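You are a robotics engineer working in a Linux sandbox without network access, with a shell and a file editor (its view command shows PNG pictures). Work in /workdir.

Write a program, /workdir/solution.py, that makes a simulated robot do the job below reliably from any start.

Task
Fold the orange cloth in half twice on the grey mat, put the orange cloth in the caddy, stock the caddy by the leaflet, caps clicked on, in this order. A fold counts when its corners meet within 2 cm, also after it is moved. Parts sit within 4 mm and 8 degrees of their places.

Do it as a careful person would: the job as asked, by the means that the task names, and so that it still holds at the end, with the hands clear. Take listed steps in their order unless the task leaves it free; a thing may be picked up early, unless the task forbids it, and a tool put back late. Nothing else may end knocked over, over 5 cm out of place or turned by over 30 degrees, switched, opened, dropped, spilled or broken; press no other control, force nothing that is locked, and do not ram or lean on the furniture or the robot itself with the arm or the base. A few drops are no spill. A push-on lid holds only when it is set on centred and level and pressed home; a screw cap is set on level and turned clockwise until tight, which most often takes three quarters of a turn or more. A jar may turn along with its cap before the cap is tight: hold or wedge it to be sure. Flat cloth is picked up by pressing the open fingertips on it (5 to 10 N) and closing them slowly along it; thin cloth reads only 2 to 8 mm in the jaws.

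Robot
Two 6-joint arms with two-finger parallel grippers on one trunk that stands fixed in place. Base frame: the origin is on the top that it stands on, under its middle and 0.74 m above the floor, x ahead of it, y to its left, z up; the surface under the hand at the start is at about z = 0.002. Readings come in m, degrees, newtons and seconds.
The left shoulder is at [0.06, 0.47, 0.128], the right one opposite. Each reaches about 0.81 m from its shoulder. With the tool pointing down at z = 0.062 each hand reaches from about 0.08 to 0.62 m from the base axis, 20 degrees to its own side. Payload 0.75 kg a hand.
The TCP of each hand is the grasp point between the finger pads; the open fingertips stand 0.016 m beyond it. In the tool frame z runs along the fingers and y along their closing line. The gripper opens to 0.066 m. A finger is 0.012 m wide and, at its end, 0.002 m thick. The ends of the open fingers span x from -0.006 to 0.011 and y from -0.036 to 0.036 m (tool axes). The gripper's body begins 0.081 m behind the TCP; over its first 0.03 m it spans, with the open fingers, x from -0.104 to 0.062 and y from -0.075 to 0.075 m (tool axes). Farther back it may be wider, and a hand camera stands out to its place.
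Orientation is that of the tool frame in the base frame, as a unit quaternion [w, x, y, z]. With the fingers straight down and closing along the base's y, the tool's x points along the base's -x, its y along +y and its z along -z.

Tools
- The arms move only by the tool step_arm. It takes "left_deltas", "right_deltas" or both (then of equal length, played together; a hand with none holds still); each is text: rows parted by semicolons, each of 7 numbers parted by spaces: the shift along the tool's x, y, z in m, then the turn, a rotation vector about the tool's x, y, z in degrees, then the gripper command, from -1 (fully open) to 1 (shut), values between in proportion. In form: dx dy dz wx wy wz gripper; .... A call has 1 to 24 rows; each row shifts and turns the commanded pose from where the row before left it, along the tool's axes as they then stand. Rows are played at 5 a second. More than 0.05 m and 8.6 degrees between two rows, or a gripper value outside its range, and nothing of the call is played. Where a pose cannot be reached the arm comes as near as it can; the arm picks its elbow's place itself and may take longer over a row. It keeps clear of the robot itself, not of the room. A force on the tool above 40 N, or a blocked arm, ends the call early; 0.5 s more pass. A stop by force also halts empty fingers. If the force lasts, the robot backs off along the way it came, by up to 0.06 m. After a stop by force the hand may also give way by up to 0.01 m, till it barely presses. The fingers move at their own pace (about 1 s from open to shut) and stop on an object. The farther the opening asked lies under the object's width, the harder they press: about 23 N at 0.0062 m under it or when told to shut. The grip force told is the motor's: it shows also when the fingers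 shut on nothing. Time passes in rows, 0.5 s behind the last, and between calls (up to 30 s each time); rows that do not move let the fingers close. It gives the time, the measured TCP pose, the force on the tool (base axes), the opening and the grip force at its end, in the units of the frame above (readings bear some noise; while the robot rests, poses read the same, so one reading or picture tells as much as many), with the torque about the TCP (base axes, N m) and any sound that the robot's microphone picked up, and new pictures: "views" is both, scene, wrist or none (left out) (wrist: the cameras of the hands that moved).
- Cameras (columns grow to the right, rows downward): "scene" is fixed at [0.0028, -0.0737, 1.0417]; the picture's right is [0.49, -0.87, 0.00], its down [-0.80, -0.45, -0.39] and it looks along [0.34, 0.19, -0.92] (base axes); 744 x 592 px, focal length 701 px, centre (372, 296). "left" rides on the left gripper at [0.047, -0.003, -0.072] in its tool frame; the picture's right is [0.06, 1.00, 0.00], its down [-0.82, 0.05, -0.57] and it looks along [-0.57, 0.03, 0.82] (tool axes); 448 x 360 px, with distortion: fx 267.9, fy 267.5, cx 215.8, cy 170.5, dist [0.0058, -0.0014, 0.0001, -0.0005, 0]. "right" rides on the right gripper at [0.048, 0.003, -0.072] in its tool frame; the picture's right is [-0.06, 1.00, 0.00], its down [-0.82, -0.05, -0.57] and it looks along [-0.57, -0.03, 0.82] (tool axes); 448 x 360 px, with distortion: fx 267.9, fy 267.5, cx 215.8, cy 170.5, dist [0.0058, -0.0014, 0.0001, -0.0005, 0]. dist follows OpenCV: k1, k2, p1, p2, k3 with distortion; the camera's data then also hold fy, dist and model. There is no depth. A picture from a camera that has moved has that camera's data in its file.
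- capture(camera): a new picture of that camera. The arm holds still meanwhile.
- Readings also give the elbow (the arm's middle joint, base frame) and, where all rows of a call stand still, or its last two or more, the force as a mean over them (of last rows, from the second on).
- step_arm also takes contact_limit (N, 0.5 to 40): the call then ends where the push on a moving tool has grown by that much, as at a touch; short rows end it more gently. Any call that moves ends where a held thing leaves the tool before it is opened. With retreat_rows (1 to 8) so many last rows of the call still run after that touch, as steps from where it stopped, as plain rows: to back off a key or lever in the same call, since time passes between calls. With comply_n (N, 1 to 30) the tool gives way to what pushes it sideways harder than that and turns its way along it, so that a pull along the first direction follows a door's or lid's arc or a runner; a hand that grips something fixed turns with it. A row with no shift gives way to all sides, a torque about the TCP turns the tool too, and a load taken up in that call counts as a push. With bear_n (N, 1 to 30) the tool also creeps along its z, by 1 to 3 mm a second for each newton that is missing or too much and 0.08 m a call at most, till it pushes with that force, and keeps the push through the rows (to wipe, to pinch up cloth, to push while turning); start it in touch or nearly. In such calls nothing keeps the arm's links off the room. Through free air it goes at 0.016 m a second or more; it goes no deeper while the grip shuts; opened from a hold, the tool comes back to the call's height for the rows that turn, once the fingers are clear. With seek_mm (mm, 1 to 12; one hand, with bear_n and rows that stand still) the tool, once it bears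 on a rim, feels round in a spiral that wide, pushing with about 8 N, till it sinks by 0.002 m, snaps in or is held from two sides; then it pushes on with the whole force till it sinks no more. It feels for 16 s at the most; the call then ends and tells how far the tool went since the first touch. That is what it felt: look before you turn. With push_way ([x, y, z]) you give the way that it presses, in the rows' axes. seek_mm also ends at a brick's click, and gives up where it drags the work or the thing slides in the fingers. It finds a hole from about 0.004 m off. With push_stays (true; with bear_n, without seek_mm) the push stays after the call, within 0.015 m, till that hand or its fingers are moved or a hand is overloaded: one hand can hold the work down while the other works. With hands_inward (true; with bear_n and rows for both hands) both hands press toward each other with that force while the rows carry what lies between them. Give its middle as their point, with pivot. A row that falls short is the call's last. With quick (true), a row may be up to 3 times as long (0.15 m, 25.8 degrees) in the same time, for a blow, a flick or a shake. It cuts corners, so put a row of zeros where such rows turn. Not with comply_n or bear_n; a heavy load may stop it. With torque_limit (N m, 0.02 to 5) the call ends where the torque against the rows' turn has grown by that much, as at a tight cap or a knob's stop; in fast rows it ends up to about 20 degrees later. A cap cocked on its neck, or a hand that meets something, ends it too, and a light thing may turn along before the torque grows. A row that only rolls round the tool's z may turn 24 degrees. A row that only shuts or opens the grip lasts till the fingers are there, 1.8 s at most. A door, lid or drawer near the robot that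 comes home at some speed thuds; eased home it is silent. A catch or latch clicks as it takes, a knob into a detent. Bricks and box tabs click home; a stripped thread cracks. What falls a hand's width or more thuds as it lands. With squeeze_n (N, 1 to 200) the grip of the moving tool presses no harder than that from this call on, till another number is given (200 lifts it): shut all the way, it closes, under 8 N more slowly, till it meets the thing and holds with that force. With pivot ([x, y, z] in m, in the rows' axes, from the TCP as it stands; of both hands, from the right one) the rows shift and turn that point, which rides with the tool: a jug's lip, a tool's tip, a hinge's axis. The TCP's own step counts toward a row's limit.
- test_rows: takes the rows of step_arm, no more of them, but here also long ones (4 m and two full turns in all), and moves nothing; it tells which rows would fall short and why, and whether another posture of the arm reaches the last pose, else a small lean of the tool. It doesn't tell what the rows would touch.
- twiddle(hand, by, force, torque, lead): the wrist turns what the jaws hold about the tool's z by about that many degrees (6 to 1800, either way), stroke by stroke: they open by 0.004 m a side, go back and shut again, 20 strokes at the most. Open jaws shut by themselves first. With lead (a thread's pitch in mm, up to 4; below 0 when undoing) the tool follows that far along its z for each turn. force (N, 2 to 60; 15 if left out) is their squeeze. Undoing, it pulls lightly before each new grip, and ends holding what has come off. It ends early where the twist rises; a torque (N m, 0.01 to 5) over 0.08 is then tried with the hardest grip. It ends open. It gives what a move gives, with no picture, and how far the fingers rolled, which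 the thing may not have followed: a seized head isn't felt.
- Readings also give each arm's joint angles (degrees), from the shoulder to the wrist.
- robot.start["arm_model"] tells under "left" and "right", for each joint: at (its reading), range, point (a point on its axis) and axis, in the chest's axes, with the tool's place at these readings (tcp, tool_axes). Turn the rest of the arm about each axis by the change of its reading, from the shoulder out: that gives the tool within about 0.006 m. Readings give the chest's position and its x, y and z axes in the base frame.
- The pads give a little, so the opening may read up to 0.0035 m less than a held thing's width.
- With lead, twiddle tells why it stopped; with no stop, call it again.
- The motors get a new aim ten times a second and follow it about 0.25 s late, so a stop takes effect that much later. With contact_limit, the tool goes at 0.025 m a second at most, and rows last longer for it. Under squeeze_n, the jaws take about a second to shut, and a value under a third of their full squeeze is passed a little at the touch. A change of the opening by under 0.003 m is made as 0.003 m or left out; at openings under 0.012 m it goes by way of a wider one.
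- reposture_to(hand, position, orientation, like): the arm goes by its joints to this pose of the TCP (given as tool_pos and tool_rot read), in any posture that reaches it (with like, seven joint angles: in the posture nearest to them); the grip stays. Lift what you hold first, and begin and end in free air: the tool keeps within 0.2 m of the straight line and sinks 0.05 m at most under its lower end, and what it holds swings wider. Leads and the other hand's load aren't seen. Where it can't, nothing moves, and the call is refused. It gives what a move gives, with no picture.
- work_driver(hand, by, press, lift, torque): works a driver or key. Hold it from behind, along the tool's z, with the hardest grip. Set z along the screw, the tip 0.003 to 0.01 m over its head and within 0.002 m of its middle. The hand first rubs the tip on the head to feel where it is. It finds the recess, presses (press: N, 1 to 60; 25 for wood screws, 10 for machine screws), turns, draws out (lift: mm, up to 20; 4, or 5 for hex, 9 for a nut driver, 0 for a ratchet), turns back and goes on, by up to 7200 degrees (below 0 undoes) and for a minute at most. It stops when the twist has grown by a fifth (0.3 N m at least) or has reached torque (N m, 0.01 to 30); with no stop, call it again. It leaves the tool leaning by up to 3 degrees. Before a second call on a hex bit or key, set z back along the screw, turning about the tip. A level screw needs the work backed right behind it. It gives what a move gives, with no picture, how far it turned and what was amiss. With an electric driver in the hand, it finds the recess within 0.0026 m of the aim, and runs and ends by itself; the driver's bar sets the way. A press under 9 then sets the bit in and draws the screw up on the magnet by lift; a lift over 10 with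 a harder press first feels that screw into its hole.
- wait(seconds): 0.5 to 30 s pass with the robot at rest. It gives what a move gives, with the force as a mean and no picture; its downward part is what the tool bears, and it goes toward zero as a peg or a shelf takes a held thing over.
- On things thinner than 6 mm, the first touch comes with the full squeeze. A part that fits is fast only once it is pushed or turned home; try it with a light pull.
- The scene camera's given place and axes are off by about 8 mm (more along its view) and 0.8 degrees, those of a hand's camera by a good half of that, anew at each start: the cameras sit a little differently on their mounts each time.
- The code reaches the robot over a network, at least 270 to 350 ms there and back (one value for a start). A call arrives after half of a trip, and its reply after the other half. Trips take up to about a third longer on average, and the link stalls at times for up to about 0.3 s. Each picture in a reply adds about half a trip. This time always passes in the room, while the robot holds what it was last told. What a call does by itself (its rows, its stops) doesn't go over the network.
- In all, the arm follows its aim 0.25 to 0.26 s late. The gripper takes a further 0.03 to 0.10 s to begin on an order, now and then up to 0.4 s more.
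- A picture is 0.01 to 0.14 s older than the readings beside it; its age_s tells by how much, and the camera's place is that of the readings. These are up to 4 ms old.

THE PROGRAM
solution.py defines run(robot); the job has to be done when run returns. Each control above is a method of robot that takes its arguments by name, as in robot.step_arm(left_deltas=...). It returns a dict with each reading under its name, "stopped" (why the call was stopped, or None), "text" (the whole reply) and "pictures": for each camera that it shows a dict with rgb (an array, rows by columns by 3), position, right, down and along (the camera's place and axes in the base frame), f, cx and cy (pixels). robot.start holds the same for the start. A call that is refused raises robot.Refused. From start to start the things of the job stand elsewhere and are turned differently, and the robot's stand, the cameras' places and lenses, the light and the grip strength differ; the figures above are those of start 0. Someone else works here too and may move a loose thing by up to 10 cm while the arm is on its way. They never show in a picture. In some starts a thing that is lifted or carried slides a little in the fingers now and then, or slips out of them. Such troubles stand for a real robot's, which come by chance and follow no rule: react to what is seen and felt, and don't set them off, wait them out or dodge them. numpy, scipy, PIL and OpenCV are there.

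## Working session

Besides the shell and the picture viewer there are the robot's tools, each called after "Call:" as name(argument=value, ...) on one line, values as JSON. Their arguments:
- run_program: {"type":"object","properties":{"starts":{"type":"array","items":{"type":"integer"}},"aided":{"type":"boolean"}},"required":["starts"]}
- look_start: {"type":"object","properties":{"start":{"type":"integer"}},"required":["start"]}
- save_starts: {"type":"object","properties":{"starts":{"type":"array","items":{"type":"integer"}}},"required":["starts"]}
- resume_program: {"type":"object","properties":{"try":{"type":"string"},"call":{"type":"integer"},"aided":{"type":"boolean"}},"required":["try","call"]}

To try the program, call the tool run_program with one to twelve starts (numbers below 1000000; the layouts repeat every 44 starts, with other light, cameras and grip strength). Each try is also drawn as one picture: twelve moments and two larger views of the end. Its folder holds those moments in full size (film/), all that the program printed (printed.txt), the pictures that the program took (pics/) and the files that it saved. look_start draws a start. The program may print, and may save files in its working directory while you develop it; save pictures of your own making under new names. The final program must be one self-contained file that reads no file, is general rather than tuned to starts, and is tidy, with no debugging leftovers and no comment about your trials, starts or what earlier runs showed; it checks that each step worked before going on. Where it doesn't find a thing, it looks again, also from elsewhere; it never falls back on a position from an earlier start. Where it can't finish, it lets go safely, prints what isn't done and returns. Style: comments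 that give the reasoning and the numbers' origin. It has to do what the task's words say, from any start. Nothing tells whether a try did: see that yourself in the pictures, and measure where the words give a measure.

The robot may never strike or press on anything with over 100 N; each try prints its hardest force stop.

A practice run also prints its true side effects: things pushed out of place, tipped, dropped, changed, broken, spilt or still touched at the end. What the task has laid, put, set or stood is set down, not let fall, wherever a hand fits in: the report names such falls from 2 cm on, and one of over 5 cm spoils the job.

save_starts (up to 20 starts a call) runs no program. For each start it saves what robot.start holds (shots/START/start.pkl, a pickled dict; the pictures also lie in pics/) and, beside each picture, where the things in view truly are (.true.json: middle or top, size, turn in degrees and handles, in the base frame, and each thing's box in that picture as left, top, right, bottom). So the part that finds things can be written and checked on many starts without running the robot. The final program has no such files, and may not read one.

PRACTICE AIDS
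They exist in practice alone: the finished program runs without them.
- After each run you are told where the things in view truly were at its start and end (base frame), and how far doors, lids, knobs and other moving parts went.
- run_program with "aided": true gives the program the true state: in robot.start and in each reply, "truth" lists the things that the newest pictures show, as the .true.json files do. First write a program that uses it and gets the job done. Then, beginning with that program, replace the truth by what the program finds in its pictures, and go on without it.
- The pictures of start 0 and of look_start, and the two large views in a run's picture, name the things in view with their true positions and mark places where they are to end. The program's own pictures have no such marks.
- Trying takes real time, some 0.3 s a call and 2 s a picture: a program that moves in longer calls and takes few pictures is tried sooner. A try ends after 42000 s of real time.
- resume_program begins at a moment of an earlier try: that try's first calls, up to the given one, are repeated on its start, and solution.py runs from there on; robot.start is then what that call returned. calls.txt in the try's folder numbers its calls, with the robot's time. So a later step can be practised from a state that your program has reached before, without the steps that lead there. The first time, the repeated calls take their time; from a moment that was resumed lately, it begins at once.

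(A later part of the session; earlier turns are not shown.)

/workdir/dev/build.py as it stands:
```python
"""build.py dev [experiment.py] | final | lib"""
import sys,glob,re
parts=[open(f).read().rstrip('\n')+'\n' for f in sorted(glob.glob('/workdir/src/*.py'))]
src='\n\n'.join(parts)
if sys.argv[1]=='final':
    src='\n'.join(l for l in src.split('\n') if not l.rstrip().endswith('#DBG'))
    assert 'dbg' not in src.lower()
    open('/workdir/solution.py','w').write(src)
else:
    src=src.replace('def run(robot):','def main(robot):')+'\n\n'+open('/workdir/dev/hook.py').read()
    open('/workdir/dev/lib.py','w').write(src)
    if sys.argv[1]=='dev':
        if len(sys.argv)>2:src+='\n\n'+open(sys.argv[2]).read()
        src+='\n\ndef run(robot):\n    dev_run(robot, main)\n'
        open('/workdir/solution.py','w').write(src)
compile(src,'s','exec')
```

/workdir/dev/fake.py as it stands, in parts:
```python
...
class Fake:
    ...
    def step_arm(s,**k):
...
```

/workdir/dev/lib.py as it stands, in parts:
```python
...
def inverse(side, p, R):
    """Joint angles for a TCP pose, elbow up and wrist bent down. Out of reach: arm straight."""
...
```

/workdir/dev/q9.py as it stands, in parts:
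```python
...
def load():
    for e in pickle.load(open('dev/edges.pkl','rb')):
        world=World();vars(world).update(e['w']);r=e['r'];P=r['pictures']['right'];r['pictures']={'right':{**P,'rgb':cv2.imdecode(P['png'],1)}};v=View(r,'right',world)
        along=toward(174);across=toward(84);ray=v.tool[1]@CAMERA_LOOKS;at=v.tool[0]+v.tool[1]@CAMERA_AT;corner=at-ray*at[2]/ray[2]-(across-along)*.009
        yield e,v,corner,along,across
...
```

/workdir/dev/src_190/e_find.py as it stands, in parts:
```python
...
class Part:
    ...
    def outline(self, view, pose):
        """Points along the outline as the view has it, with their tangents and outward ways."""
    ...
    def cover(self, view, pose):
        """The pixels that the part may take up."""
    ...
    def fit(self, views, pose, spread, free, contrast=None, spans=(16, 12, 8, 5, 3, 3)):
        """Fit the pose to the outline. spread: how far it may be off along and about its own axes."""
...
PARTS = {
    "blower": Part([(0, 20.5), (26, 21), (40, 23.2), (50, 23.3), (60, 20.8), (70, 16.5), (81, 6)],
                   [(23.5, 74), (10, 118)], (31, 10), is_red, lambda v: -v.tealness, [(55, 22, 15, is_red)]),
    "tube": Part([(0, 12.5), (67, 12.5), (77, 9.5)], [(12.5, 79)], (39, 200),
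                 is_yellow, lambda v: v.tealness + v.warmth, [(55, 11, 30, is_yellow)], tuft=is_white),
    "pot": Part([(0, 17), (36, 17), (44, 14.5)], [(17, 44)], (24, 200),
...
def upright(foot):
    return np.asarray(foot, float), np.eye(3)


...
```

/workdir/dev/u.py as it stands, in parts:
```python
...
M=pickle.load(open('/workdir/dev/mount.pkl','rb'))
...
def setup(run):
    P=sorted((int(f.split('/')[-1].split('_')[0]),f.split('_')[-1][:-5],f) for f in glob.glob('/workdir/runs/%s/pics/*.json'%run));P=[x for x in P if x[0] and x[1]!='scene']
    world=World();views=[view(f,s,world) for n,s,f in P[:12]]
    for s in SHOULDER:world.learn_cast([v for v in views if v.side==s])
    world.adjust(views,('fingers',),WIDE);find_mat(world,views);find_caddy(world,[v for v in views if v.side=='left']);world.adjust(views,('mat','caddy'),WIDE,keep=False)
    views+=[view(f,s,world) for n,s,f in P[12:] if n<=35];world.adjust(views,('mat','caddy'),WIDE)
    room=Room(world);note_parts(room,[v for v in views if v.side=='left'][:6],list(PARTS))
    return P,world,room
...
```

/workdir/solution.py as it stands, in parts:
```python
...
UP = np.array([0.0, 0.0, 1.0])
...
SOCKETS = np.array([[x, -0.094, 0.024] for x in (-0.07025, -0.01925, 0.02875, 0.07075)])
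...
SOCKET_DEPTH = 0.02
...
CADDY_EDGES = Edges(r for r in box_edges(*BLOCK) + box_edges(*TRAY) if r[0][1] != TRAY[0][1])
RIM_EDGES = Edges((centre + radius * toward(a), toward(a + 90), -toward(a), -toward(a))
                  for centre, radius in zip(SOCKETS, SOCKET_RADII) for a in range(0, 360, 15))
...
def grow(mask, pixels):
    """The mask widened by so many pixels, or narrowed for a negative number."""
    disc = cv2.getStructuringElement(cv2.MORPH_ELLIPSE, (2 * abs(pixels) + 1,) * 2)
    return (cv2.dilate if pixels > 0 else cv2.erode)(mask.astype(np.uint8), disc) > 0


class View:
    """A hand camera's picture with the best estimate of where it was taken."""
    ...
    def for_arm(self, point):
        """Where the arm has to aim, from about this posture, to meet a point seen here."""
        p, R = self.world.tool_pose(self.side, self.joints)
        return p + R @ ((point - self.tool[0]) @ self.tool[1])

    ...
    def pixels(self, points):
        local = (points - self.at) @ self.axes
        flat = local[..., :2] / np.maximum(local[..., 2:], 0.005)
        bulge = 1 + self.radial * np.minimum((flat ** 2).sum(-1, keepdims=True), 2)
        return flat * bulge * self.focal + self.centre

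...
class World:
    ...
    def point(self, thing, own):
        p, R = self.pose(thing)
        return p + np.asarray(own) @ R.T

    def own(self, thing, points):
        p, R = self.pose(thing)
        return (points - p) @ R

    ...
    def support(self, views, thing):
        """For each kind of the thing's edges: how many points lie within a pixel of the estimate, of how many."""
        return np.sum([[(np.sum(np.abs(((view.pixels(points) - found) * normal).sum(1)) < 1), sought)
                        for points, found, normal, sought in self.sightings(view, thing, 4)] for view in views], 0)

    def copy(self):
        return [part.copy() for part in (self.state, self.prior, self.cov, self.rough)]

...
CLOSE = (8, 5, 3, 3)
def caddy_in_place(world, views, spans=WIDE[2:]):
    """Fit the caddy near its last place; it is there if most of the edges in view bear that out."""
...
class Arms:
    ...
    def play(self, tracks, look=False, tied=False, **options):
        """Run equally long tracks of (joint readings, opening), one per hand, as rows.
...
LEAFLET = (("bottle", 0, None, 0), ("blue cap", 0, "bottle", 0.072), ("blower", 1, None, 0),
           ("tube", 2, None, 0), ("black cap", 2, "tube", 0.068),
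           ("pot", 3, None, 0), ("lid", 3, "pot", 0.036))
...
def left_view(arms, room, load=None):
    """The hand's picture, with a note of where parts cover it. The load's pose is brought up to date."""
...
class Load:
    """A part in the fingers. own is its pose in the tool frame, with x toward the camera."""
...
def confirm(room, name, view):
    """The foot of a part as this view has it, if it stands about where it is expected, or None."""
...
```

```bash
cd /workdir && python dev/build.py lib >/dev/null; cmp solution.py dev/final_190.py; sed -n 140,215p src/e_find.py | cut -c1-170; cat > dev/r332.py <<'E'
import sys;sys.path.insert(0,'/workdir/dev')
from u import *
import u
run=sys.argv[1];ns=[int(x) for x in sys.argv[2].split(',')]
P,world,room=setup(run);F={n:f for n,s,f in P if s=='left'}
def V(n,op):
    j=json.load(open(F[n]));A=np.array([j['right'],j['down'],j['along']]).T;R=Rotation.from_matrix(A@M['left'][1].T);p=j['position']-R.as_matrix()@M['left'][0]
    return View({'pictures':{'left':{**j,'rgb':cv2.imread(F[n][:-5]+'.png')[...,::-1]}},'left_opening':op,'left_tool_pos':p,'left_tool_rot':np.roll(R.as_quat(),1)},'left',world)
for nm,so,un,se in LEAFLET[:4]:room.feet.pop(nm,None);room.stocked[nm]=SOCKETS[so]+UP*(se-SOCKET_DEPTH)
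name='black cap';part=PARTS[name];own=SOCKETS[2]+UP*(.068-SOCKET_DEPTH)
room.feet[name]=confirm(room,name,V(ns[0],.066));v=V(ns[1],2*part.radius+.018);foot=confirm(room,name,v);del room.feet[name]
class A:
    def pose(s,h):return s.v.tool
    def view(s,h):return s.v
a=A();a.v=V(ns[2],2*part.radius-.002);load=Load(a,name,foot);print(load.own[0])
ims=[]
for k,n in enumerate(ns[3:]):
    a.v=V(n,2*part.radius+(-.002 if k<2 else .012));v=left_view(a,room,load if k<2 else None)
    print(n,caddy_in_place(world,[v],*([CLOSE] if k else [])),world.support([v],'caddy').tolist(),v.play.round(2))
    aim=v.for_arm(world.point('caddy',own));print(' aim',(aim*1e3).round(1),'held-aim',((load.pose(v.tool)[0]-world.point('caddy',own))*1e3).round(1))
    tp=upright(room.parts()['tube']);free=v.free&~(grow(part.cover(v,load.pose(v.tool)),3) if k<2 else False)
    fp=PARTS['tube'].fit([v],tp,np.r_[1,1,.3,3,3,.01],[free],spans=(10,8,5,3,3));print(' top off',((fp[0]+fp[1][:,2]*.075-tp[0]-UP*.075)*1e3).round(1),'foot',((fp[0]-tp[0])*1e3).round(1))
    im=cv2.resize(v.rgb[...,::-1].copy(),None,fx=3,fy=3)
    def dots(pts,c):
        for q in v.pixels(pts):cv2.circle(im,tuple(((q+.5)*3).astype(int)),1,c,-1)
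    dots(PARTS['tube'].outline(v,tp)[0],(255,0,255));dots(PARTS['tube'].outline(v,fp)[0],(255,255,255));dots(world.point('caddy',CADDY_EDGES.at),(0,255,255));dots(world.point('caddy',RIM_EDGES.at),(0,255,255))
    if k<2:dots(part.outline(v,load.pose(v.tool))[0],(0,255,0))
    ims.append(im[:700,380:980])
cv2.imwrite('/tmp/r.png',np.hstack(ims))
E
sed -i 's/^import u$/import lib;lib.dbg_part=lambda *a:None/' dev/r332.py; time python dev/r332.py 191_start332 339,340,343,344,345,395
```

```text
    return (view.red < -0.05) & (view.blue < -0.2 + 0.15 * view.red) & ~view.teal()


def is_lime(view):
    return (view.red < 0.02) & (view.blue < -0.7) & (view.blue < 2 * view.red)


def is_blue(view):
    return (view.blue > 0.05) & (view.red < -0.2)


def is_bluish(view):
    return (view.blue - view.red > 0.1) & (view.blue > -0.15)


def is_white(view):
    return (view.blue - view.red > -0.56) & (np.abs(view.red) < 0.2) & (view.light > view.table_light - 0.7)


def is_dark(view):
    return (view.light < view.table_light - 0.7) & (np.abs(view.red - 0.2) < 0.4) & (view.blue > -0.5)


def is_black(view):
    return (view.light < view.table_light - 0.6) & (view.blue > -0.36) & (np.abs(view.red - 0.1) < 0.3)


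# In the order of the search: the plainer parts are looked for where the striking ones are not.
PARTS = {
    "blower": Part([(0, 20.5), (26, 21), (40, 23.2), (50, 23.3), (60, 20.8), (70, 16.5), (81, 6)],
                   [(23.5, 74), (10, 118)], (31, 10), is_red, lambda v: -v.tealness, [(55, 22, 15, is_red)]),
    "tube": Part([(0, 12.5), (67, 12.5), (77, 9.5)], [(12.5, 79)], (39, 200),
                 is_yellow, lambda v: v.tealness + v.warmth, [(55, 11, 30, is_yellow)], tuft=is_white),
    "pot": Part([(0, 17), (36, 17), (44, 14.5)], [(17, 44)], (24, 200),
                is_green, lambda v: v.tealness, [(44, 7, 89, is_lime)]),
    "blue cap": Part([(0, 12), (29, 11.7)], [(12, 29)], (7, 200), is_blue, lambda v: -v.warmth, [(29, 6, 89, is_blue)]),
    "bottle": Part([(0, 15.8), (66, 15.8), (74, 11.5), (85, 9)], [(16, 74), (10, 96)], (40, 200),
                   lambda v: is_white(v) | is_bluish(v), lambda v: -v.warmth,
                   [(51, 15.8, 0, is_blue), (72, 12.5, 30, is_white)]),
    "lid": Part([(0, 18), (15, 17.7)], [(18, 15)], (3.5, 200), is_green, lambda v: v.tealness, [(15, 11, 89, is_green)]),
    "black cap": Part([(0, 13), (17, 12.7)], [(13, 17)], (4, 200), is_dark, lambda v: -v.light, [(17, 7, 89, is_black)])}
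STANDING = np.r_[15, 15, 0.3, 0.01, 0.01, 0.01]
LYING = np.r_[2, 15, 15, 15, 2, 0.01]
LIKE_ENOUGH = 0.25


def upright(foot):
    return np.asarray(foot, float), np.eye(3)


def lying(part, middle, way):
    """The pose of a part on its side, with its top toward this heading and its x axis down."""
    R = rot_z(way) @ rot_y(90)
    return at_height(middle, part.radius) - R[:, 2] * part.middle, R


def covers(view, room, but=()):
    masks = [PARTS[name].cover(view, upright(foot)) for name, foot in room.parts().items() if name not in but]
    return np.any([np.zeros(view.shape, bool), *masks], 0)


def unhidden(view, room, name):
    """The pixels where no finger and no other known part can hide this one or pass for it."""
    return view.free & ~covers(view, room, (name,))


def patches(room, part, views, free, colour, height, behind=0.0):
    """The places on the table under patches of a colour at this height that are of the part's size."""
    places = []
    for view, shown in zip(views, free):
        for blob in blobs(grow(grow(colour(view) & shown, 2), -3), 15)[:10]:
            middle = view.on_plane(np.argwhere(blob).mean(0)[::-1], height)
            area = blob.sum() * (view.depth(middle) / view.focal[0]) ** 2
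            if 0.2 * part.radius ** 2 < area < 3 * part.radius * (part.height + 2 * part.radius):
                places.append(at_height(middle, 0) + unit(at_height(middle - view.at, 0)) * behind)
    return [place for place in places if room.on_table(place)]
[0.0008 0.     0.0207]
344 True [[19, 21], [8, 8]] [ 0.05  0.06 -0.14  0.05  0.01  0.01]
 aim [325.2 168.6  73.5] held-aim [-1.4 -0.2 95.2]
 top off [-1.3 -1.7  0. ] foot [ 0.1 -1.8  0. ]
345 False [[7, 7], [0, 0]] [0. 0. 0. 0. 0. 0.]
 aim [325.2 168.7  73.4] held-aim [ 5.3  2.  30.8]
 top off [-1.   1.4  0. ] foot [-0.4 -2.4  0.1]
395 True [[19, 19], [14, 14]] [ 0.17 -0.29  0.07 -0.01 -0.03  0.05]
 aim [325.3 168.3  73.3] held-aim [ 4.2  2.7 40.8]
 top off [-1.5  0.2  0. ] foot [-0.8 -2.   0.1]/workdir/dev/r332.py:21: DeprecationWarning: Bitwise inversion '~' on bool is deprecated and will be removed in Python 3.16. This returns the bitwise inversion of the underlying int object and is usually not what you expect from negating a bool. Use the 'not' operator for boolean negation or ~int(x) if you really want the bitwise inversion of the underlying int.
  tp=upright(room.parts()['tube']);free=v.free&~(grow(part.cover(v,load.pose(v.tool)),3) if k<2 else False)

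real	0m9.085s
user	0m8.824s
sys	0m0.180s
```

View /tmp/r.png

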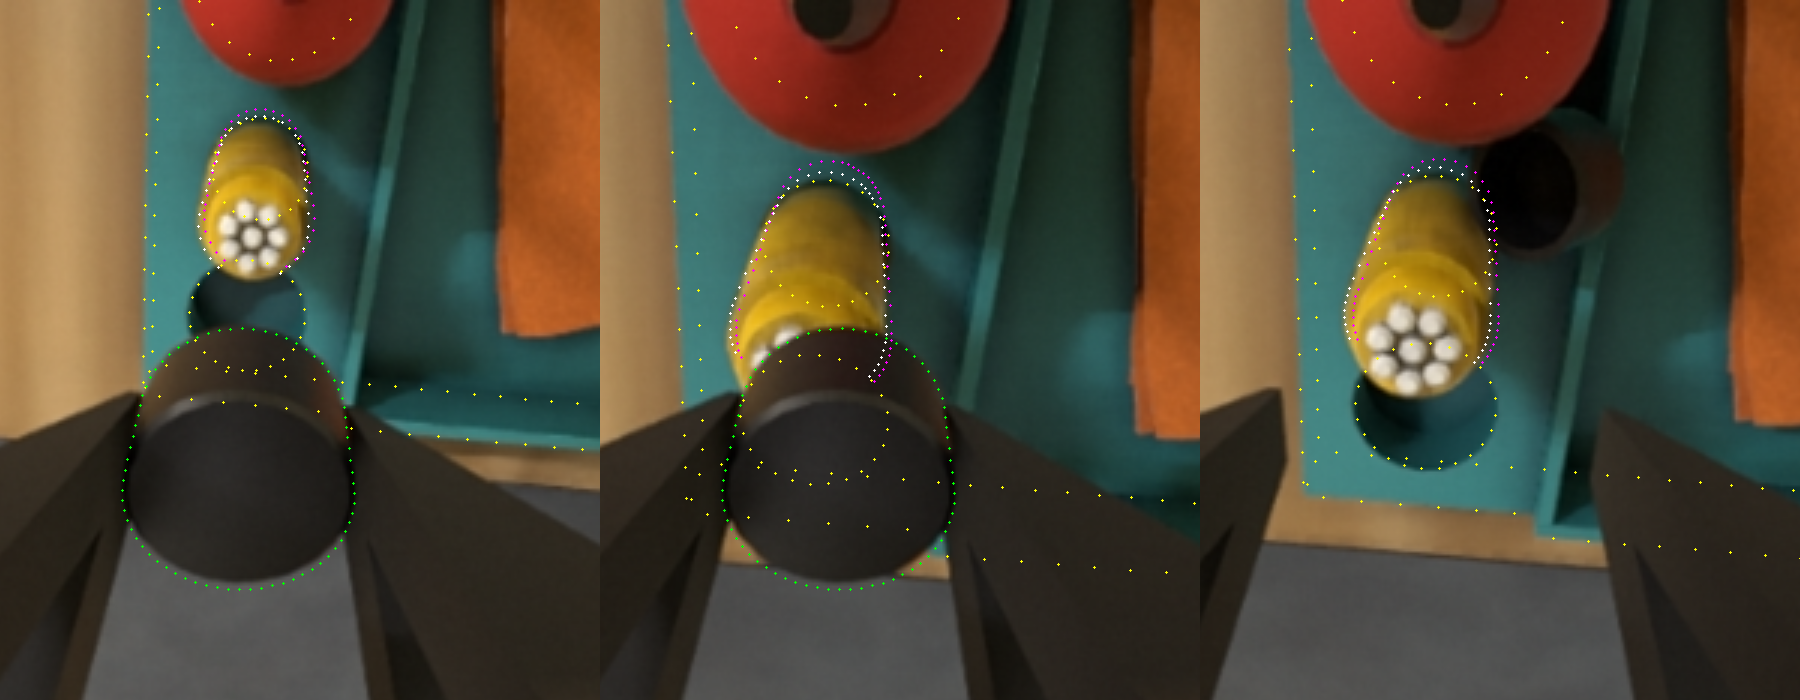

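```bash
cd /workdir; grep -h "seated" runs/1[5-9]*/printed.txt | grep "cap\|lid" | sed 's/.*seated //' | python -c "
import sys,collections,numpy as np
D=collections.defaultdict(list)
for l in sys.stdin:
    w=l.split()
    try:D[' '.join(w[:-2])].append((float(w[-2]),float(w[-1])))
    except:pass
for k,v in D.items():
    v=np.array(v);bad=v[(v[:,0]<=.4)&(v[:,1]<=.18)];print(k,len(v),bad.tolist(),np.percentile(v,[2,10,50],axis=0).round(2).tolist())
"; echo; grep -l " top " runs/1[5-9]*/printed.txt | wc -l; grep -h -B2 "top 12" runs/1[4-9]*/printed.txt | cut -c1-110 | tail -45; grep -n "def travel" -A22 src/*.py | cut -d- -f3-; grep -n "def dbg_at" -A8 dev/*.py | head -12
cat > dev/x90.py <<'E'
def main(robot):
    r = robot.start
    print(r["left_tool_pos"], r["left_contact_force"], r["left_opening"])
    r = robot.step_arm(left_deltas="0 0 0 0 0 0 1", views="both")
    print(r["left_tool_pos"], r["left_contact_force"], r["left_opening"])
    for t in r["truth"]:
        if "tube" in str(t): print(t)
E
python dev/build.py dev dev/x90.py
```

```text
0
src/d_room.py:173:def travel(arms, goals, look=False):
    """Up to the safe height, across and down. A hand that would be in the way is parked first."""
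    def routes(ends):
        return {side: [aloft(side, arms.pose(side)), aloft(side, end), end] for side, end in ends.items()}

    def roomy(ends):
        ways = {side: [arms.pose(side)] * 9 for side in SHOULDER}
        ways.update({side: between(side, *route[:2], np.linspace(0.2, 1, 8)) + route[2:]
                     for side, route in routes(ends).items()})
        return all(hands_gap(dict(zip(ways, poses))) > 0.015 for poses in zip(*ways.values()))

    # A straight elbow may bend backward till the arm is blocked. From there it can go by its joints
    # to a pose that is too near to be reached that way.
    for _ in range(3):
        for side in arms.straight():
            arms.reposture(side, drawn_in(side, aloft(side, arms.pose(side)), 90))
        if not roomy(goals):
            arms.move_all(routes(PARKED))
        arrived = arms.move_all(routes(goals), look=look)
        if not arms.straight():
            break
    return arrived
dev/hook.py:88:def dbg_at(arms,load,aim,f=''):
dev/hook.py-89-    dbg("at",f,((load.pose(arms.pose(HAND))[0]-aim)@arms.pose(HAND)[1]*[1e3,1e3,-1e3]).round(1),arms.reply["left_contact_force"][2],(arms.reply["stopped"] or "")[:12],arms.snaps)
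dev/hook.py-90-HEMS=[]
dev/hook.py-91-def dbg_hem(e,d):HEMS.append((e,d))
dev/hook.py-92-VIEWS=[[]];CORN=[None]
dev/hook.py-93-def dbg_views(v):VIEWS[0]=v
dev/hook.py-94-def dbg_shift(arms):
dev/hook.py-95-    t=dbg_truth('grey mat');p,R=arms.world.pose('mat');A=rot_z(wrap(heading(R[:,0])-90,180))
dev/hook.py-96-    return lambda q:at_height(p+A@(np.array(q)-t['top']),q[2])
--
dev/lib.py:2960:def dbg_at(arms,load,aim,f=''):
dev/lib.py-2961-    dbg("at",f,((load.pose(arms.pose(HAND))[0]-aim)@arms.pose(HAND)[1]*[1e3,1e3,-1e3]).round(1),arms.reply["left_contact_force"][2],(arms.reply["stopped"] or "")[:12],arms.snaps)
```

Call:
resume_program(try="191_start332", call=340, aided=true)

```text
start 332: the program ran to its end; ended at 806 s after 1 calls; force stops 0; side effects: caddy swabs cap is still touched; picture: runs/192_start332/film.png
truly, at the start (base frame, m): orange cloth middle [0.419, -0.105, 0.02], its own corners [[0.315, -0.06, 0.003], [0.377, -0.124, 0.003], [0.514, -0.199, 0.006], [0.451, 0.004, 0.004]], 34% lying open; grey mat top [0.375, -0.145, 0.002], turned -90.0 degrees; caddy top [0.446, 0.2, 0.004], turned -90.0 degrees; white spray bottle middle [0.101, 0.123, 0.048], turned 175.0 degrees; red air blower middle [0.4, 0.495, 0.059], turned 74.0 degrees; yellow swab tube middle [0.196, 0.188, 0.039], turned -151.0 degrees; green putty pot middle [0.068, 0.228, 0.022], turned 15.0 degrees; blue bottle cap middle [0.461, 0.356, 0.015], turned -6.0 degrees; black tube cap middle [0.322, 0.469, 0.009], turned -165.0 degrees; green pot lid middle [0.169, 0.343, 0.008], turned 179.0 degrees; teal cleaning caddy middle [0.415, 0.2, 0.017], turned -90.0 degrees; leaflet middle [0.644, 0.285, 0.133], turned -90.0 degrees; yellow data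 lead middle [0.33, -0.453, 0.002]; blue data lead middle [0.427, -0.453, 0.002]
truly, at the end (base frame, m): orange cloth middle [0.452, 0.212, 0.008], its own corners [[0.403, 0.128, 0.013], [0.408, 0.127, 0.013], [0.404, 0.137, 0.006], [0.399, 0.139, 0.007]], 27% lying open; grey mat top [0.375, -0.145, 0.002], turned -90.0 degrees; caddy top [0.446, 0.2, 0.004], turned -90.0 degrees; white spray bottle middle [0.32, 0.27, 0.052], turned -138.0 degrees; red air blower middle [0.322, 0.219, 0.063], turned 16.0 degrees; yellow swab tube middle [0.32, 0.17, 0.042], turned 7.0 degrees; green putty pot middle [0.068, 0.228, 0.022], turned 15.0 degrees; blue bottle cap middle [0.32, 0.27, 0.091], turned 22.0 degrees; black tube cap middle [0.324, 0.173, 0.089], turned 107.0 degrees; green pot lid middle [0.169, 0.343, 0.008], turned 179.0 degrees; teal cleaning caddy middle [0.415, 0.2, 0.017], turned -90.0 degrees; yellow data lead middle [0.33, -0.453, 0.002]; red data lead middle [0.233, -0.453, 0.002]; yellow data plug middle [0.306, -0.545, 0.004], turned 90.0 degrees; red data plug middle [0.257, -0.545, 0.004], turned 90.0 degrees; yellow data plug middle [0.354, -0.545, 0.004], turned 90.0 degrees
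[0.3257, 0.175, 0.1001] [0.2, 0.1, 15.6] 0.0238
[0.3258, 0.1751, 0.1001] [-1.3, 0.9, 15.6] 0.0238
{'name': 'yellow swab tube', 'centre': [0.32, 0.17, 0.042], 'size': [0.025, 0.025, 0.077], 'yaw': 7.0, 'tilt': 1, 'foot_top_z': [0.003, 0.081]}
{'name': 'black tube cap', 'centre': [0.324, 0.173, 0.089], 'size': [0.026, 0.026, 0.017], 'yaw': 107.0, 'tilt': 2, 'foot_top_z': [0.08, 0.098]}
```

```bash
cd /workdir && cp dev/final_190.py solution.py; ls runs/192*/pics
```

```text
391_left.json
391_left.png
391_scene.json
391_scene.png
```

```bash
cd /workdir && cat src/c_arm.py | cut -c1-170; cat > /tmp/j.py <<'E'
import sys;sys.path.insert(0,'/workdir/dev')
from u import *
for n in (313,314,316,330,333,339,340,343,344,345,395,409,420,433,436,437,508,521):
    f='/workdir/runs/191_start332/pics/%d_left.json'%n
    if not glob.glob(f):continue
    j=json.load(open(f));A=np.array([j['right'],j['down'],j['along']]).T;R=Rotation.from_matrix(A@M['left'][1].T).as_matrix();p=j['position']-R@M['left'][0]
    print(n,(p*1e3).round(1),inverse('left',p,R).round(2))
E
python /tmp/j.py
```

```text
# ---------------------------------------------------------------------------------------------
# Moving the arms
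# ---------------------------------------------------------------------------------------------

ROWS_PER_CALL = 24
ROW_TURN = 6.0      # of the 8.6 degrees that a row may turn; the rest is room for the trailing
TRAVEL = 0.03       # m a row (0.15 m/s) in free air
GIVE = 0.2          # degrees that a joint's reading lags for each N m, measured against the table
SAFE_Z = 0.19       # the fingertips then clear the tallest part, 0.118, with a cap in them


def trailing(side, joints, way):
    """How far each joint's command lies ahead of its reading; way (-1 to 1) is how it last turned.

    Measured in free air: the friction has a fixed part and one that grows with the load, and the
    shoulder also droops under the load.
    """
    load = gravity_torque(side, joints)
    friction = np.array([0.12, 0.15, 0.1, 0.12, 0.12, 0.12]) + np.array([0, 0.1, 0.07, 0, 0, 0]) * np.abs(load)
    return way * friction - np.array([0, 0.17, 0, 0, 0, 0]) * load


class Arms:
    """Both arms, addressed in true poses.

    Rows are steps from the last command, which is never told. It is taken to lie ahead of the
    joint readings by the trailing, so each move also makes up for what the one before fell short.
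    """

    def __init__(self, robot, world):
        self.robot, self.world, self.reply = robot, world, robot.start
        self.way = {side: np.zeros(6) for side in SHOULDER}
        self.snaps = 0      # heard so far
        self.lead = {}      # of a command that was left beyond something firm
        self.jaws = {side: self.opening(side) for side in SHOULDER}

    def joints(self, side):
        return inverse(side, *read_pose(self.reply, side))

    def pose(self, side):
        return self.world.tool_pose(side, self.joints(side))

    def tip(self, side):
        p, R = self.pose(side)
        return p + R @ TIP

    def opening(self, side):
        return self.reply[side + "_opening"]

    def straight(self):
        """The arms whose elbow is about straight, which reads 11 degrees, or bent backward."""
        return [side for side in SHOULDER if self.reply[side + "_joint angles"][3] < 15]

    def told(self, side):
        """The joint readings that the last command would give in free air."""
        return self.joints(side) + self.lead.get(side, 0)

    def play(self, tracks, look=False, tied=False, **options):
        """Run equally long tracks of (joint readings, opening), one per hand, as rows.

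        Says whether they ran to their end. What hands fall short that are tied to something is
        not made up for: that would wind the soft arms up, and they would spring when let go.
        """
        steps = [self.steps(side, track) for side, track in tracks.items()]
        rows = []
        for together in zip(*steps):    # a step that is too long for one row is split
            parts = 1 + int(max(max(norm(shift) / 0.049, norm(turn) / 8.5) for shift, turn, _ in together))
            rows += [[" ".join(f"{v:.6f}" for v in (*shift @ rot(turn * k / parts) / parts, *turn / parts, grip))
                      for shift, turn, grip in together] for k in range(parts)]
        for first in range(0, len(rows), ROWS_PER_CALL):
            lines = zip(*rows[first:first + ROWS_PER_CALL])
            last = first + ROWS_PER_CALL >= len(rows)
            self.reply = self.robot.step_arm(**{side + "_deltas": "; ".join(own) for side, own in zip(tracks, lines)},
                                             views="wrist" if look and last else "none", **options)
            self.snaps += "snap" in self.reply["text"]
            dbg_move(self, {s: t[first:first + ROWS_PER_CALL] or t for s, t in tracks.items()}, options)  #DBG
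            if self.reply["stopped"] or "out of reach" in self.reply["text"]:
                return False
        if tied:
            self.lead.update({side: track[-1][0] - self.joints(side) for side, track in tracks.items()})
        return True

    def steps(self, side, track):
        """(shift, turn, gripper command) from each command of the track to the next."""
        before, steps = self.told(side), []
        self.lead.pop(side, None)
        p0, R0 = forward(side, before + trailing(side, before, self.way[side]))[:2]
        for joints, self.jaws[side] in track:
            # A joint that is asked for a tenth of a degree or more counts as turning that way.
            self.way[side] = np.clip(self.way[side] + 20 * (joints - before), -1, 1)
            p, R = forward(side, joints + trailing(side, joints, self.way[side]))[:2]
            steps.append((R0.T @ (p - p0), rotvec(R0.T @ R), np.clip(1 - 2 * self.jaws[side] / FULL_OPENING, -1, 1)))
            before, p0, R0 = joints, p, R
        return steps

    def track(self, routes, step):
        """Tracks along routes of poses; the hands pass their n-th poses at the same time."""
        tracks = {side: [] for side in routes}
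        here = {side: self.world.tool_pose(side, self.told(side)) for side in routes}
        *_, last = legs = list(zip(*routes.values()))
        for leg in legs:
            count = 0 if leg is not last else 1
            for side, end in zip(routes, leg):
                swing, roll = swing_and_roll(side, here[side], end)
                count = max(count, norm(end[0] - here[side][0]) / step, np.hypot(norm(swing), roll) / ROW_TURN)
            count = int(np.ceil(count - 1e-3))
            for side, end in zip(routes, leg):
                poses = between(side, here[side], end, np.linspace(0, 1, count + 1)[1:])
                tracks[side] += [(self.world.joints_for(side, pose), self.jaws[side]) for pose in poses]
                here[side] = end
        return tracks

    def move_all(self, routes, step=TRAVEL, rest=0, look=False, **options):
        tracks = self.track(routes, step)
        # A picture is up to 0.14 s older than its readings, so the hand rests a row before it.
        rest = max(rest, int(look))
        return self.play({side: t + t[-1:] * rest for side, t in tracks.items()}, look, **options)

    def move(self, side, *route, **options):
        return self.move_all({side: route}, **options)

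    def set_jaws(self, openings, rows=1, look=False, **options):
        tracks = {side: [(self.joints(side), o)
                         for o in np.linspace(self.jaws[side], opening, rows + 1)[1:]]
                  for side, opening in openings.items()}
        return self.play(tracks, look, **options)

    def settle(self, poses, within=0.001, tries=3):
        """Move again till the fingertips lie this close to where the poses put them."""
        for _ in range(tries):
            off = {side: [pose] for side, pose in poses.items()
                   if norm(self.tip(side) - pose[0] - pose[1] @ TIP) > within}
            if off:
                self.move_all(off, rest=1)

    def push(self, side, pose, force=0.0, rows=4):
        """Go to a pose that may be blocked, and press down on it with this force.

        Each joint is led by its own share of the load. A command that merely lies lower would
        tilt the soft arm and drag the work sideways.
        """
        start, end = self.told(side), self.world.joints_for(side, pose)
        end = end - GIVE * force * jacobian(side, end)[2]
        track = [(joints, self.jaws[side]) for joints in np.linspace(start, end, rows + 1)[1:]]
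        self.play({side: track + track[-1:]}, tied=True)

    def reposture(self, side, pose):
        joints = self.world.joints_for(side, pose)
        p, R = forward(side, joints)[:2]
        if side == "left":      # it reads its base and its two rolls mirrored
            joints = joints * [-1, 1, 1, -1, 1, -1]
        self.reply = self.robot.reposture_to(hand=side, position=p.tolist(), like=np.insert(joints, 2, 0).tolist(),
                                             orientation=np.roll(Rotation.from_matrix(R).as_quat(), 1).tolist())
        dbg("## BEND", side, self.reply[side + "_joint angles"][3])  #DBG

    def view(self, side):
        """The hand's picture at the end of the last move, or a new one."""
        if side not in self.reply.get("pictures", {}):
            self.reply = {**self.reply, "pictures": self.robot.capture(camera=side)["pictures"]}
        return View(self.reply, side, self.world)

    def look(self, poses):
        self.move_all({side: [pose] for side, pose in poses.items()}, look=True)
        return [self.view(side) for side in poses]


# ---------------------------------------------------------------------------------------------
# The first look round
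# ---------------------------------------------------------------------------------------------

def survey_pose(x, y, yaw):
    return np.array([x, y, 0.27]), tool_rot(yaw, -12)


# Places over the table from which the cameras cover all that the hands can reach. The fingers hide
# the lower corners of a picture, so the views overlap and turn.
SURVEY = [{"left": survey_pose(*left), "right": survey_pose(*right)} for left, right in (
    ((0.33, 0.42, 0), (0.27, -0.16, 10)), ((0.30, 0.24, 0), (0.25, -0.30, 40)),
    ((0.33, 0.20, -50), (0.36, -0.34, 90)), ((0.27, 0.32, -110), (0.20, -0.22, -10)),
    ((0.30, 0.42, -150), (0.40, -0.26, 130)), ((0.42, 0.36, -120), (0.30, -0.22, 60)))]
ELSEWHERE = [survey_pose(*place) for place in (
    (0.26, 0.50, 20), (0.40, 0.46, -60), (0.38, 0.24, 60), (0.28, 0.16, 40), (0.22, 0.14, -60),
    (0.26, 0.10, -140), (0.16, 0.24, -150), (0.24, 0.30, 170))]
PARKED = {"left": (np.array([0.30, 0.36, 0.27]), tool_rot(-20)),
          "right": (np.array([0.28, -0.44, 0.27]), tool_rot(20))}


def check_poses(side, target, turns, leans, height):
    """Reachable poses that look at the target from several sides."""
    outward = heading(target - SHOULDER[side])
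    poses = [looking_at(target, outward + turn, lean, height) for turn, lean in zip(turns, leans)]
    return [pose for pose in poses if reachable(side, *pose) and pose[0][0] < 0.45]


def survey(arms):
    """Find the mat and the caddy, and calibrate both arms on them. Gives the views."""
    world = arms.world
    arms.jaws.update(dict.fromkeys(SHOULDER, FULL_OPENING))
    travel(arms, SURVEY[0])
    if arms.straight():
        raise Trouble("an elbow is stuck")
    views = [view for poses in SURVEY for view in arms.look(poses)]
    for side in SHOULDER:
        own = [view for view in views if view.side == side]
        world.mounts[side] = (np.mean([v.given_mount[0] for v in own], 0),
                              Rotation.from_matrix([v.given_mount[1] for v in own]).mean().as_matrix())
        world.learn_cast(own)
    world.adjust(views, ("fingers",), WIDE)

    for thing, find, sides in (("mat", find_mat, ("right", "left")), ("caddy", find_caddy, ("left",))):
        if not find(world, [view for view in views if view.side in sides]):
            views += [view for pose in ELSEWHERE for view in arms.look({"left": pose, "right": PARKED["right"]})]
            if not find(world, [view for view in views if view.side in sides]):
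                raise Trouble(f"the {thing} was not found")
    world.adjust(views, ("mat", "caddy"), WIDE, keep=False)

    # Lower and leaning postures, like those of the work, pin the joints' zeros down.
    middle = world.pose("mat")[0]
    for offset, turns, leans in (((0.12, 0.1), (-25, 25), (25, 10)), ((-0.1, 0.1), (-70, 0, 70), (0, 20, 0)),
                                 ((0.1, -0.1), (-40, 40), (-15, 15))):
        for pose in check_poses("right", middle + [*offset, 0], turns, leans, 0.16):
            views += arms.look({"right": pose})
    arms.move("right", PARKED["right"])
    for target, turns, leans in ((world.point("caddy", SOCKETS.mean(0)), (-100, -35, 35, 100), (0, -15, 0, 0)),
                                 (middle + [-0.05, 0.13, 0], (-20, 15), (15, 30)),
                                 (middle + [0.08, 0.08, 0], (0,), (35,))):
        for pose in check_poses("left", target, turns, leans, 0.18):
            views += arms.look({"left": pose})
    arms.move("left", PARKED["left"])
    world.adjust(views, ("mat", "caddy"), WIDE)
    return views
313 [321.6 177.5 188.7] [ -47.82    8.32   86.99   -0.73   87.14 -140.57]
314 [324.1 176.5  99.4] [ -47.82   12.23   99.15   -0.43   70.41 -140.96]
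330 [468.2 139.5 199.3] [-38.74  42.14  30.67  -0.72 109.15 151.  ]
333 [321.7 420.9 268.1] [ -8.75  -8.62  93.08  -2.64 108.92 -10.66]
339 [283.9 468.  193. ] [  0.2  -24.26 120.58  -0.81  85.18  -0.19]
340 [325.2 469.5  44.4] [  0.14  -4.33 132.96  -0.4   53.02  -1.12]
343 [322.2 468.7  20.1] [ -0.    -1.19 135.38  -0.49  47.56  -1.09]
344 [320.5 174.6 187.7] [-48.39   8.42  87.03  -0.39  86.72  38.47]
345 [326.9 177.4 123.3] [-47.29  11.01  96.04  -0.69  74.81  39.94]
395 [326.2 177.4 133.3] [-47.23  10.92  94.21  -0.96  77.53  40.24]
409 [320.6 175.8  90.1] [-48.21  12.96 100.01  -0.54  69.47  39.08]
420 [320.6 177.7 122.2] [-48.    10.58  96.86  -0.58  74.91  39.35]
433 [321.3 174.5  89.9] [-48.18  13.02  99.96  -0.7   69.11  38.91]
436 [322.4 173.6 190. ] [-48.07   8.71  86.21  -0.81  87.16  49.03]
437 [322.3 171.7 126.6] [-48.5   10.65  95.87  -0.37  74.73  48.86]
508 [319.3 174.7 121.6] [-48.49  10.09  97.65  -0.46  73.38  48.91]
521 [320.1 174.9  90.1] [-48.28  12.81 100.24  -0.66  69.03  48.84]
```

```bash
cd /workdir && ls runs/188_*/ | head -12 | tr '\n' ' '; echo; L=$(grep -l "seated" runs/*/*.txt); echo "$L" | wc -l; grep -h "seated" $L | grep "cap\|lid" | sed 's/.*seated //' | python -c "
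import sys,collections,numpy as np
D=collections.defaultdict(list)
for l in sys.stdin:
    w=l.split()
    try:D[' '.join(w[:-2])].append((float(w[-2]),float(w[-1])))
    except:pass
for k,v in D.items():
    if len(v)>3:
        v=np.array(v);bad=v[(v[:,0]<=.4)&(v[:,1]<=.18)];print(k,len(v),bad.tolist(),np.percentile(v,[0,10,50],axis=0).round(2).tolist())
"; grep -B1 "top 12" runs/*/*.txt | grep -v "^--" | sed 's/runs\///; s/\/[a-z]*.txt//' | cut -c1-90 | paste - - | tail -40
```

```text
runs/188_start109/: calls.txt dbg dbg.txt film film.png log.pkl pics printed.txt solution.py state_preblackcap_104.pkl state_preblower_71.pkl 
28
blue cap 28 [] [[1.0, 0.56], [1.0, 0.58], [1.0, 0.67]]
black cap 27 [] [[0.05, 0.31], [0.24, 0.34], [1.0, 0.42]]
lid 26 [] [[0.84, 0.09], [1.0, 0.22], [1.0, 0.27]]
171_start109- 64  167 l n3 [0.3259 0.2679 0.1077] e [ 3.2 -2.8  7.6 -0.9 -1.1  0.1] F [1.7	171_start109:top 12 [ 0.2 -0.6  1.9] 15.5 0
171_start109-131  292 l n3 [0.3251 0.1686 0.0913] e [ 3.  -3.3  9.5 -1.1 -0.8 -0.2] F [-1.	171_start109:top 12 [ 0.4 -0.2  1.3] 15.6 1
171_start28- 61  167 l n3 [0.322  0.2705 0.1068] e [ 3.2 -3.9  7.7 -0.8 -1.  -0.4] F [2.1,	171_start28:top 12 [ 0.1 -1.5  1.2] 12.9 0
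171_start28-121  284 l n3 [0.3211 0.1708 0.0899] e [ 2.7 -4.   8.7 -1.5 -1.1  0.2] F [-0.2	171_start28:top 12 [ 0.  -1.  -0.6] 16.8 2
171_start28-165  366 l n3 [0.3214 0.1285 0.0572] e [ 3.1 -4.5 10.8 -1.6 -1.   0.1] F [-0.4	171_start28:top 12 [ 0.2 -0.7  0.4] 16.4 2
177_start145-291  748 l n3 [0.3222 0.2711 0.1065] e [ 4.7 -3.7  7.6 -1.  -1.1  0.2] F [2.4	177_start145:top 12 [ 1.6 -1.3  0.6] 16.9 0
177_start150-235  613 l n3 [0.3238 0.0754 0.1073] e [ 2.4 -3.3 12.7 -1.9 -0.9 -0.2] F [1.0	177_start150:top 12 [ 0.6 -0.5 -0.9] 17.1 0
184_start196-339  858 l n3 [0.3578 0.2551 0.0902] e [ 3.8 -2.1  8.5 -1.2 -1.1  0.1] F [1.2	184_start196:top 12 [ 0.4  0.2 -0.4] 14.7 1
184_start197-329  781 l n3 [0.3233 0.1692 0.0906] e [ 2.1 -3.2  9.5 -1.1 -0.9 -0. ] F [-0.	184_start197:top 12 [-0.6 -0.2  0.5] 15.6 1
184_start198-1159 3116 l n3 [0.3196 0.2735 0.0915] e [ 1.7 -2.3  7.4 -1.  -0.9 -0.3] F [-0	184_start198:top 12 [-1.6  0.1  1.2] 12.9 1
184_start199-259  621 l n3 [0.3252 0.2207 0.1069] e [ 3.  -2.3  8.7 -1.  -1.2  0.2] F [0.6	184_start199:top 12 [0.3 0.1 0.7] 15.5 0
184_start199-351  782 l n3 [0.3246 0.1202 0.091 ] e [ 3.1 -4.5 11.1 -1.5 -0.7 -0.1] F [0.5	184_start199:top 12 [ 0.6 -1.6  0.5] 16.8 1
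184_start200-544 1378 l n3 [0.326  0.2675 0.1067] e [ 2.1 -2.2  7.7 -0.7 -1.3  0.1] F [-0.	184_start200:top 12 [-0.7  0.1  0.6] 14.9 0
184_start202-257  635 l n3 [0.3236 0.2676 0.1061] e [ 2.3 -1.2  7.  -1.  -0.8 -0.1] F [-0.	184_start202:top 12 [-0.9  0.9  0.2] 12.8 1
188_start109-130  295 l n3 [0.3232 0.1687 0.0917] e [ 0.9 -3.5  9.8 -1.2 -0.9 -0.4] F [-1.	188_start109:top 12 [-1.7 -0.4  1.5] 14.6 1
188_start28- 67  180 l n3 [0.3212 0.2725 0.1065] e [ 1.9 -1.9  7.5 -0.7 -1.1 -0.5] F [-1.3	188_start28:top 12 [-1.1  0.5  0.7] 14.0 0
188_start28-142  322 l n3 [0.322  0.1723 0.0908] e [ 3.3 -3.4  9.6 -1.2 -1.2 -0.2] F [2.7,	188_start28:top 12 [ 0.6 -0.3  0.1] 16.6 1
188_start28-194  417 l n3 [0.3207 0.1303 0.0568] e [ 2.8 -4.  10.8 -1.1 -1.  -0. ] F [-1.2	188_start28:top 12 [-0.2 -0.   0. ] 17.0 2
188_start308-148  312 l n3 [0.3159 0.1241 0.0904] e [ 2.5 -4.  11.2 -1.3 -0.9 -0.2] F [1.1	188_start308:top 12 [ 0.  -0.5  0.1] 15.7 1
188_start32-130  294 l n3 [0.3704 0.2598 0.0897] e [ 4.1 -1.5  8.8 -0.9 -1.4 -0.3] F [1.7,	188_start32:top 12 [0.8 0.8 0.1] 17.8 1
188_start32-180  386 l n3 [0.3297 0.2504 0.0567] e [ 3.9 -3.2  7.6 -1.1 -1.2 -0.3] F [1.2,	188_start32:top 12 [ 0.3 -0.3  1. ] 13.9 2
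189_start308-189  384 l n3 [0.3155 0.1243 0.0905] e [ 1.7 -2.7 11.2 -1.3 -1.  -0. ] F [2.6	189_start308:top 12 [-0.8  0.8  0.3] 17.0 1
189_start311-102  235 l n3 [0.3292 0.2684 0.1069] e [ 3.  -2.5  8.  -0.9 -1.2 -0.2] F [2.8	189_start311:top 12 [ 0.1 -0.2  1. ] 14.7 0
189_start312-216  440 l n3 [0.3318 0.1325 0.0572] e [ 2.6 -2.8 10.8 -1.2 -1.   0.2] F [1.8	189_start312:top 12 [-0.3  0.8  0.7] 15.3 2
189_start313- 85  190 l n3 [0.326  0.2182 0.1069] e [ 2.3 -1.6  8.7 -1.1 -1.1  0.2] F [1.3	189_start313:top 12 [-0.4  0.8  1.3] 14.6 0
```

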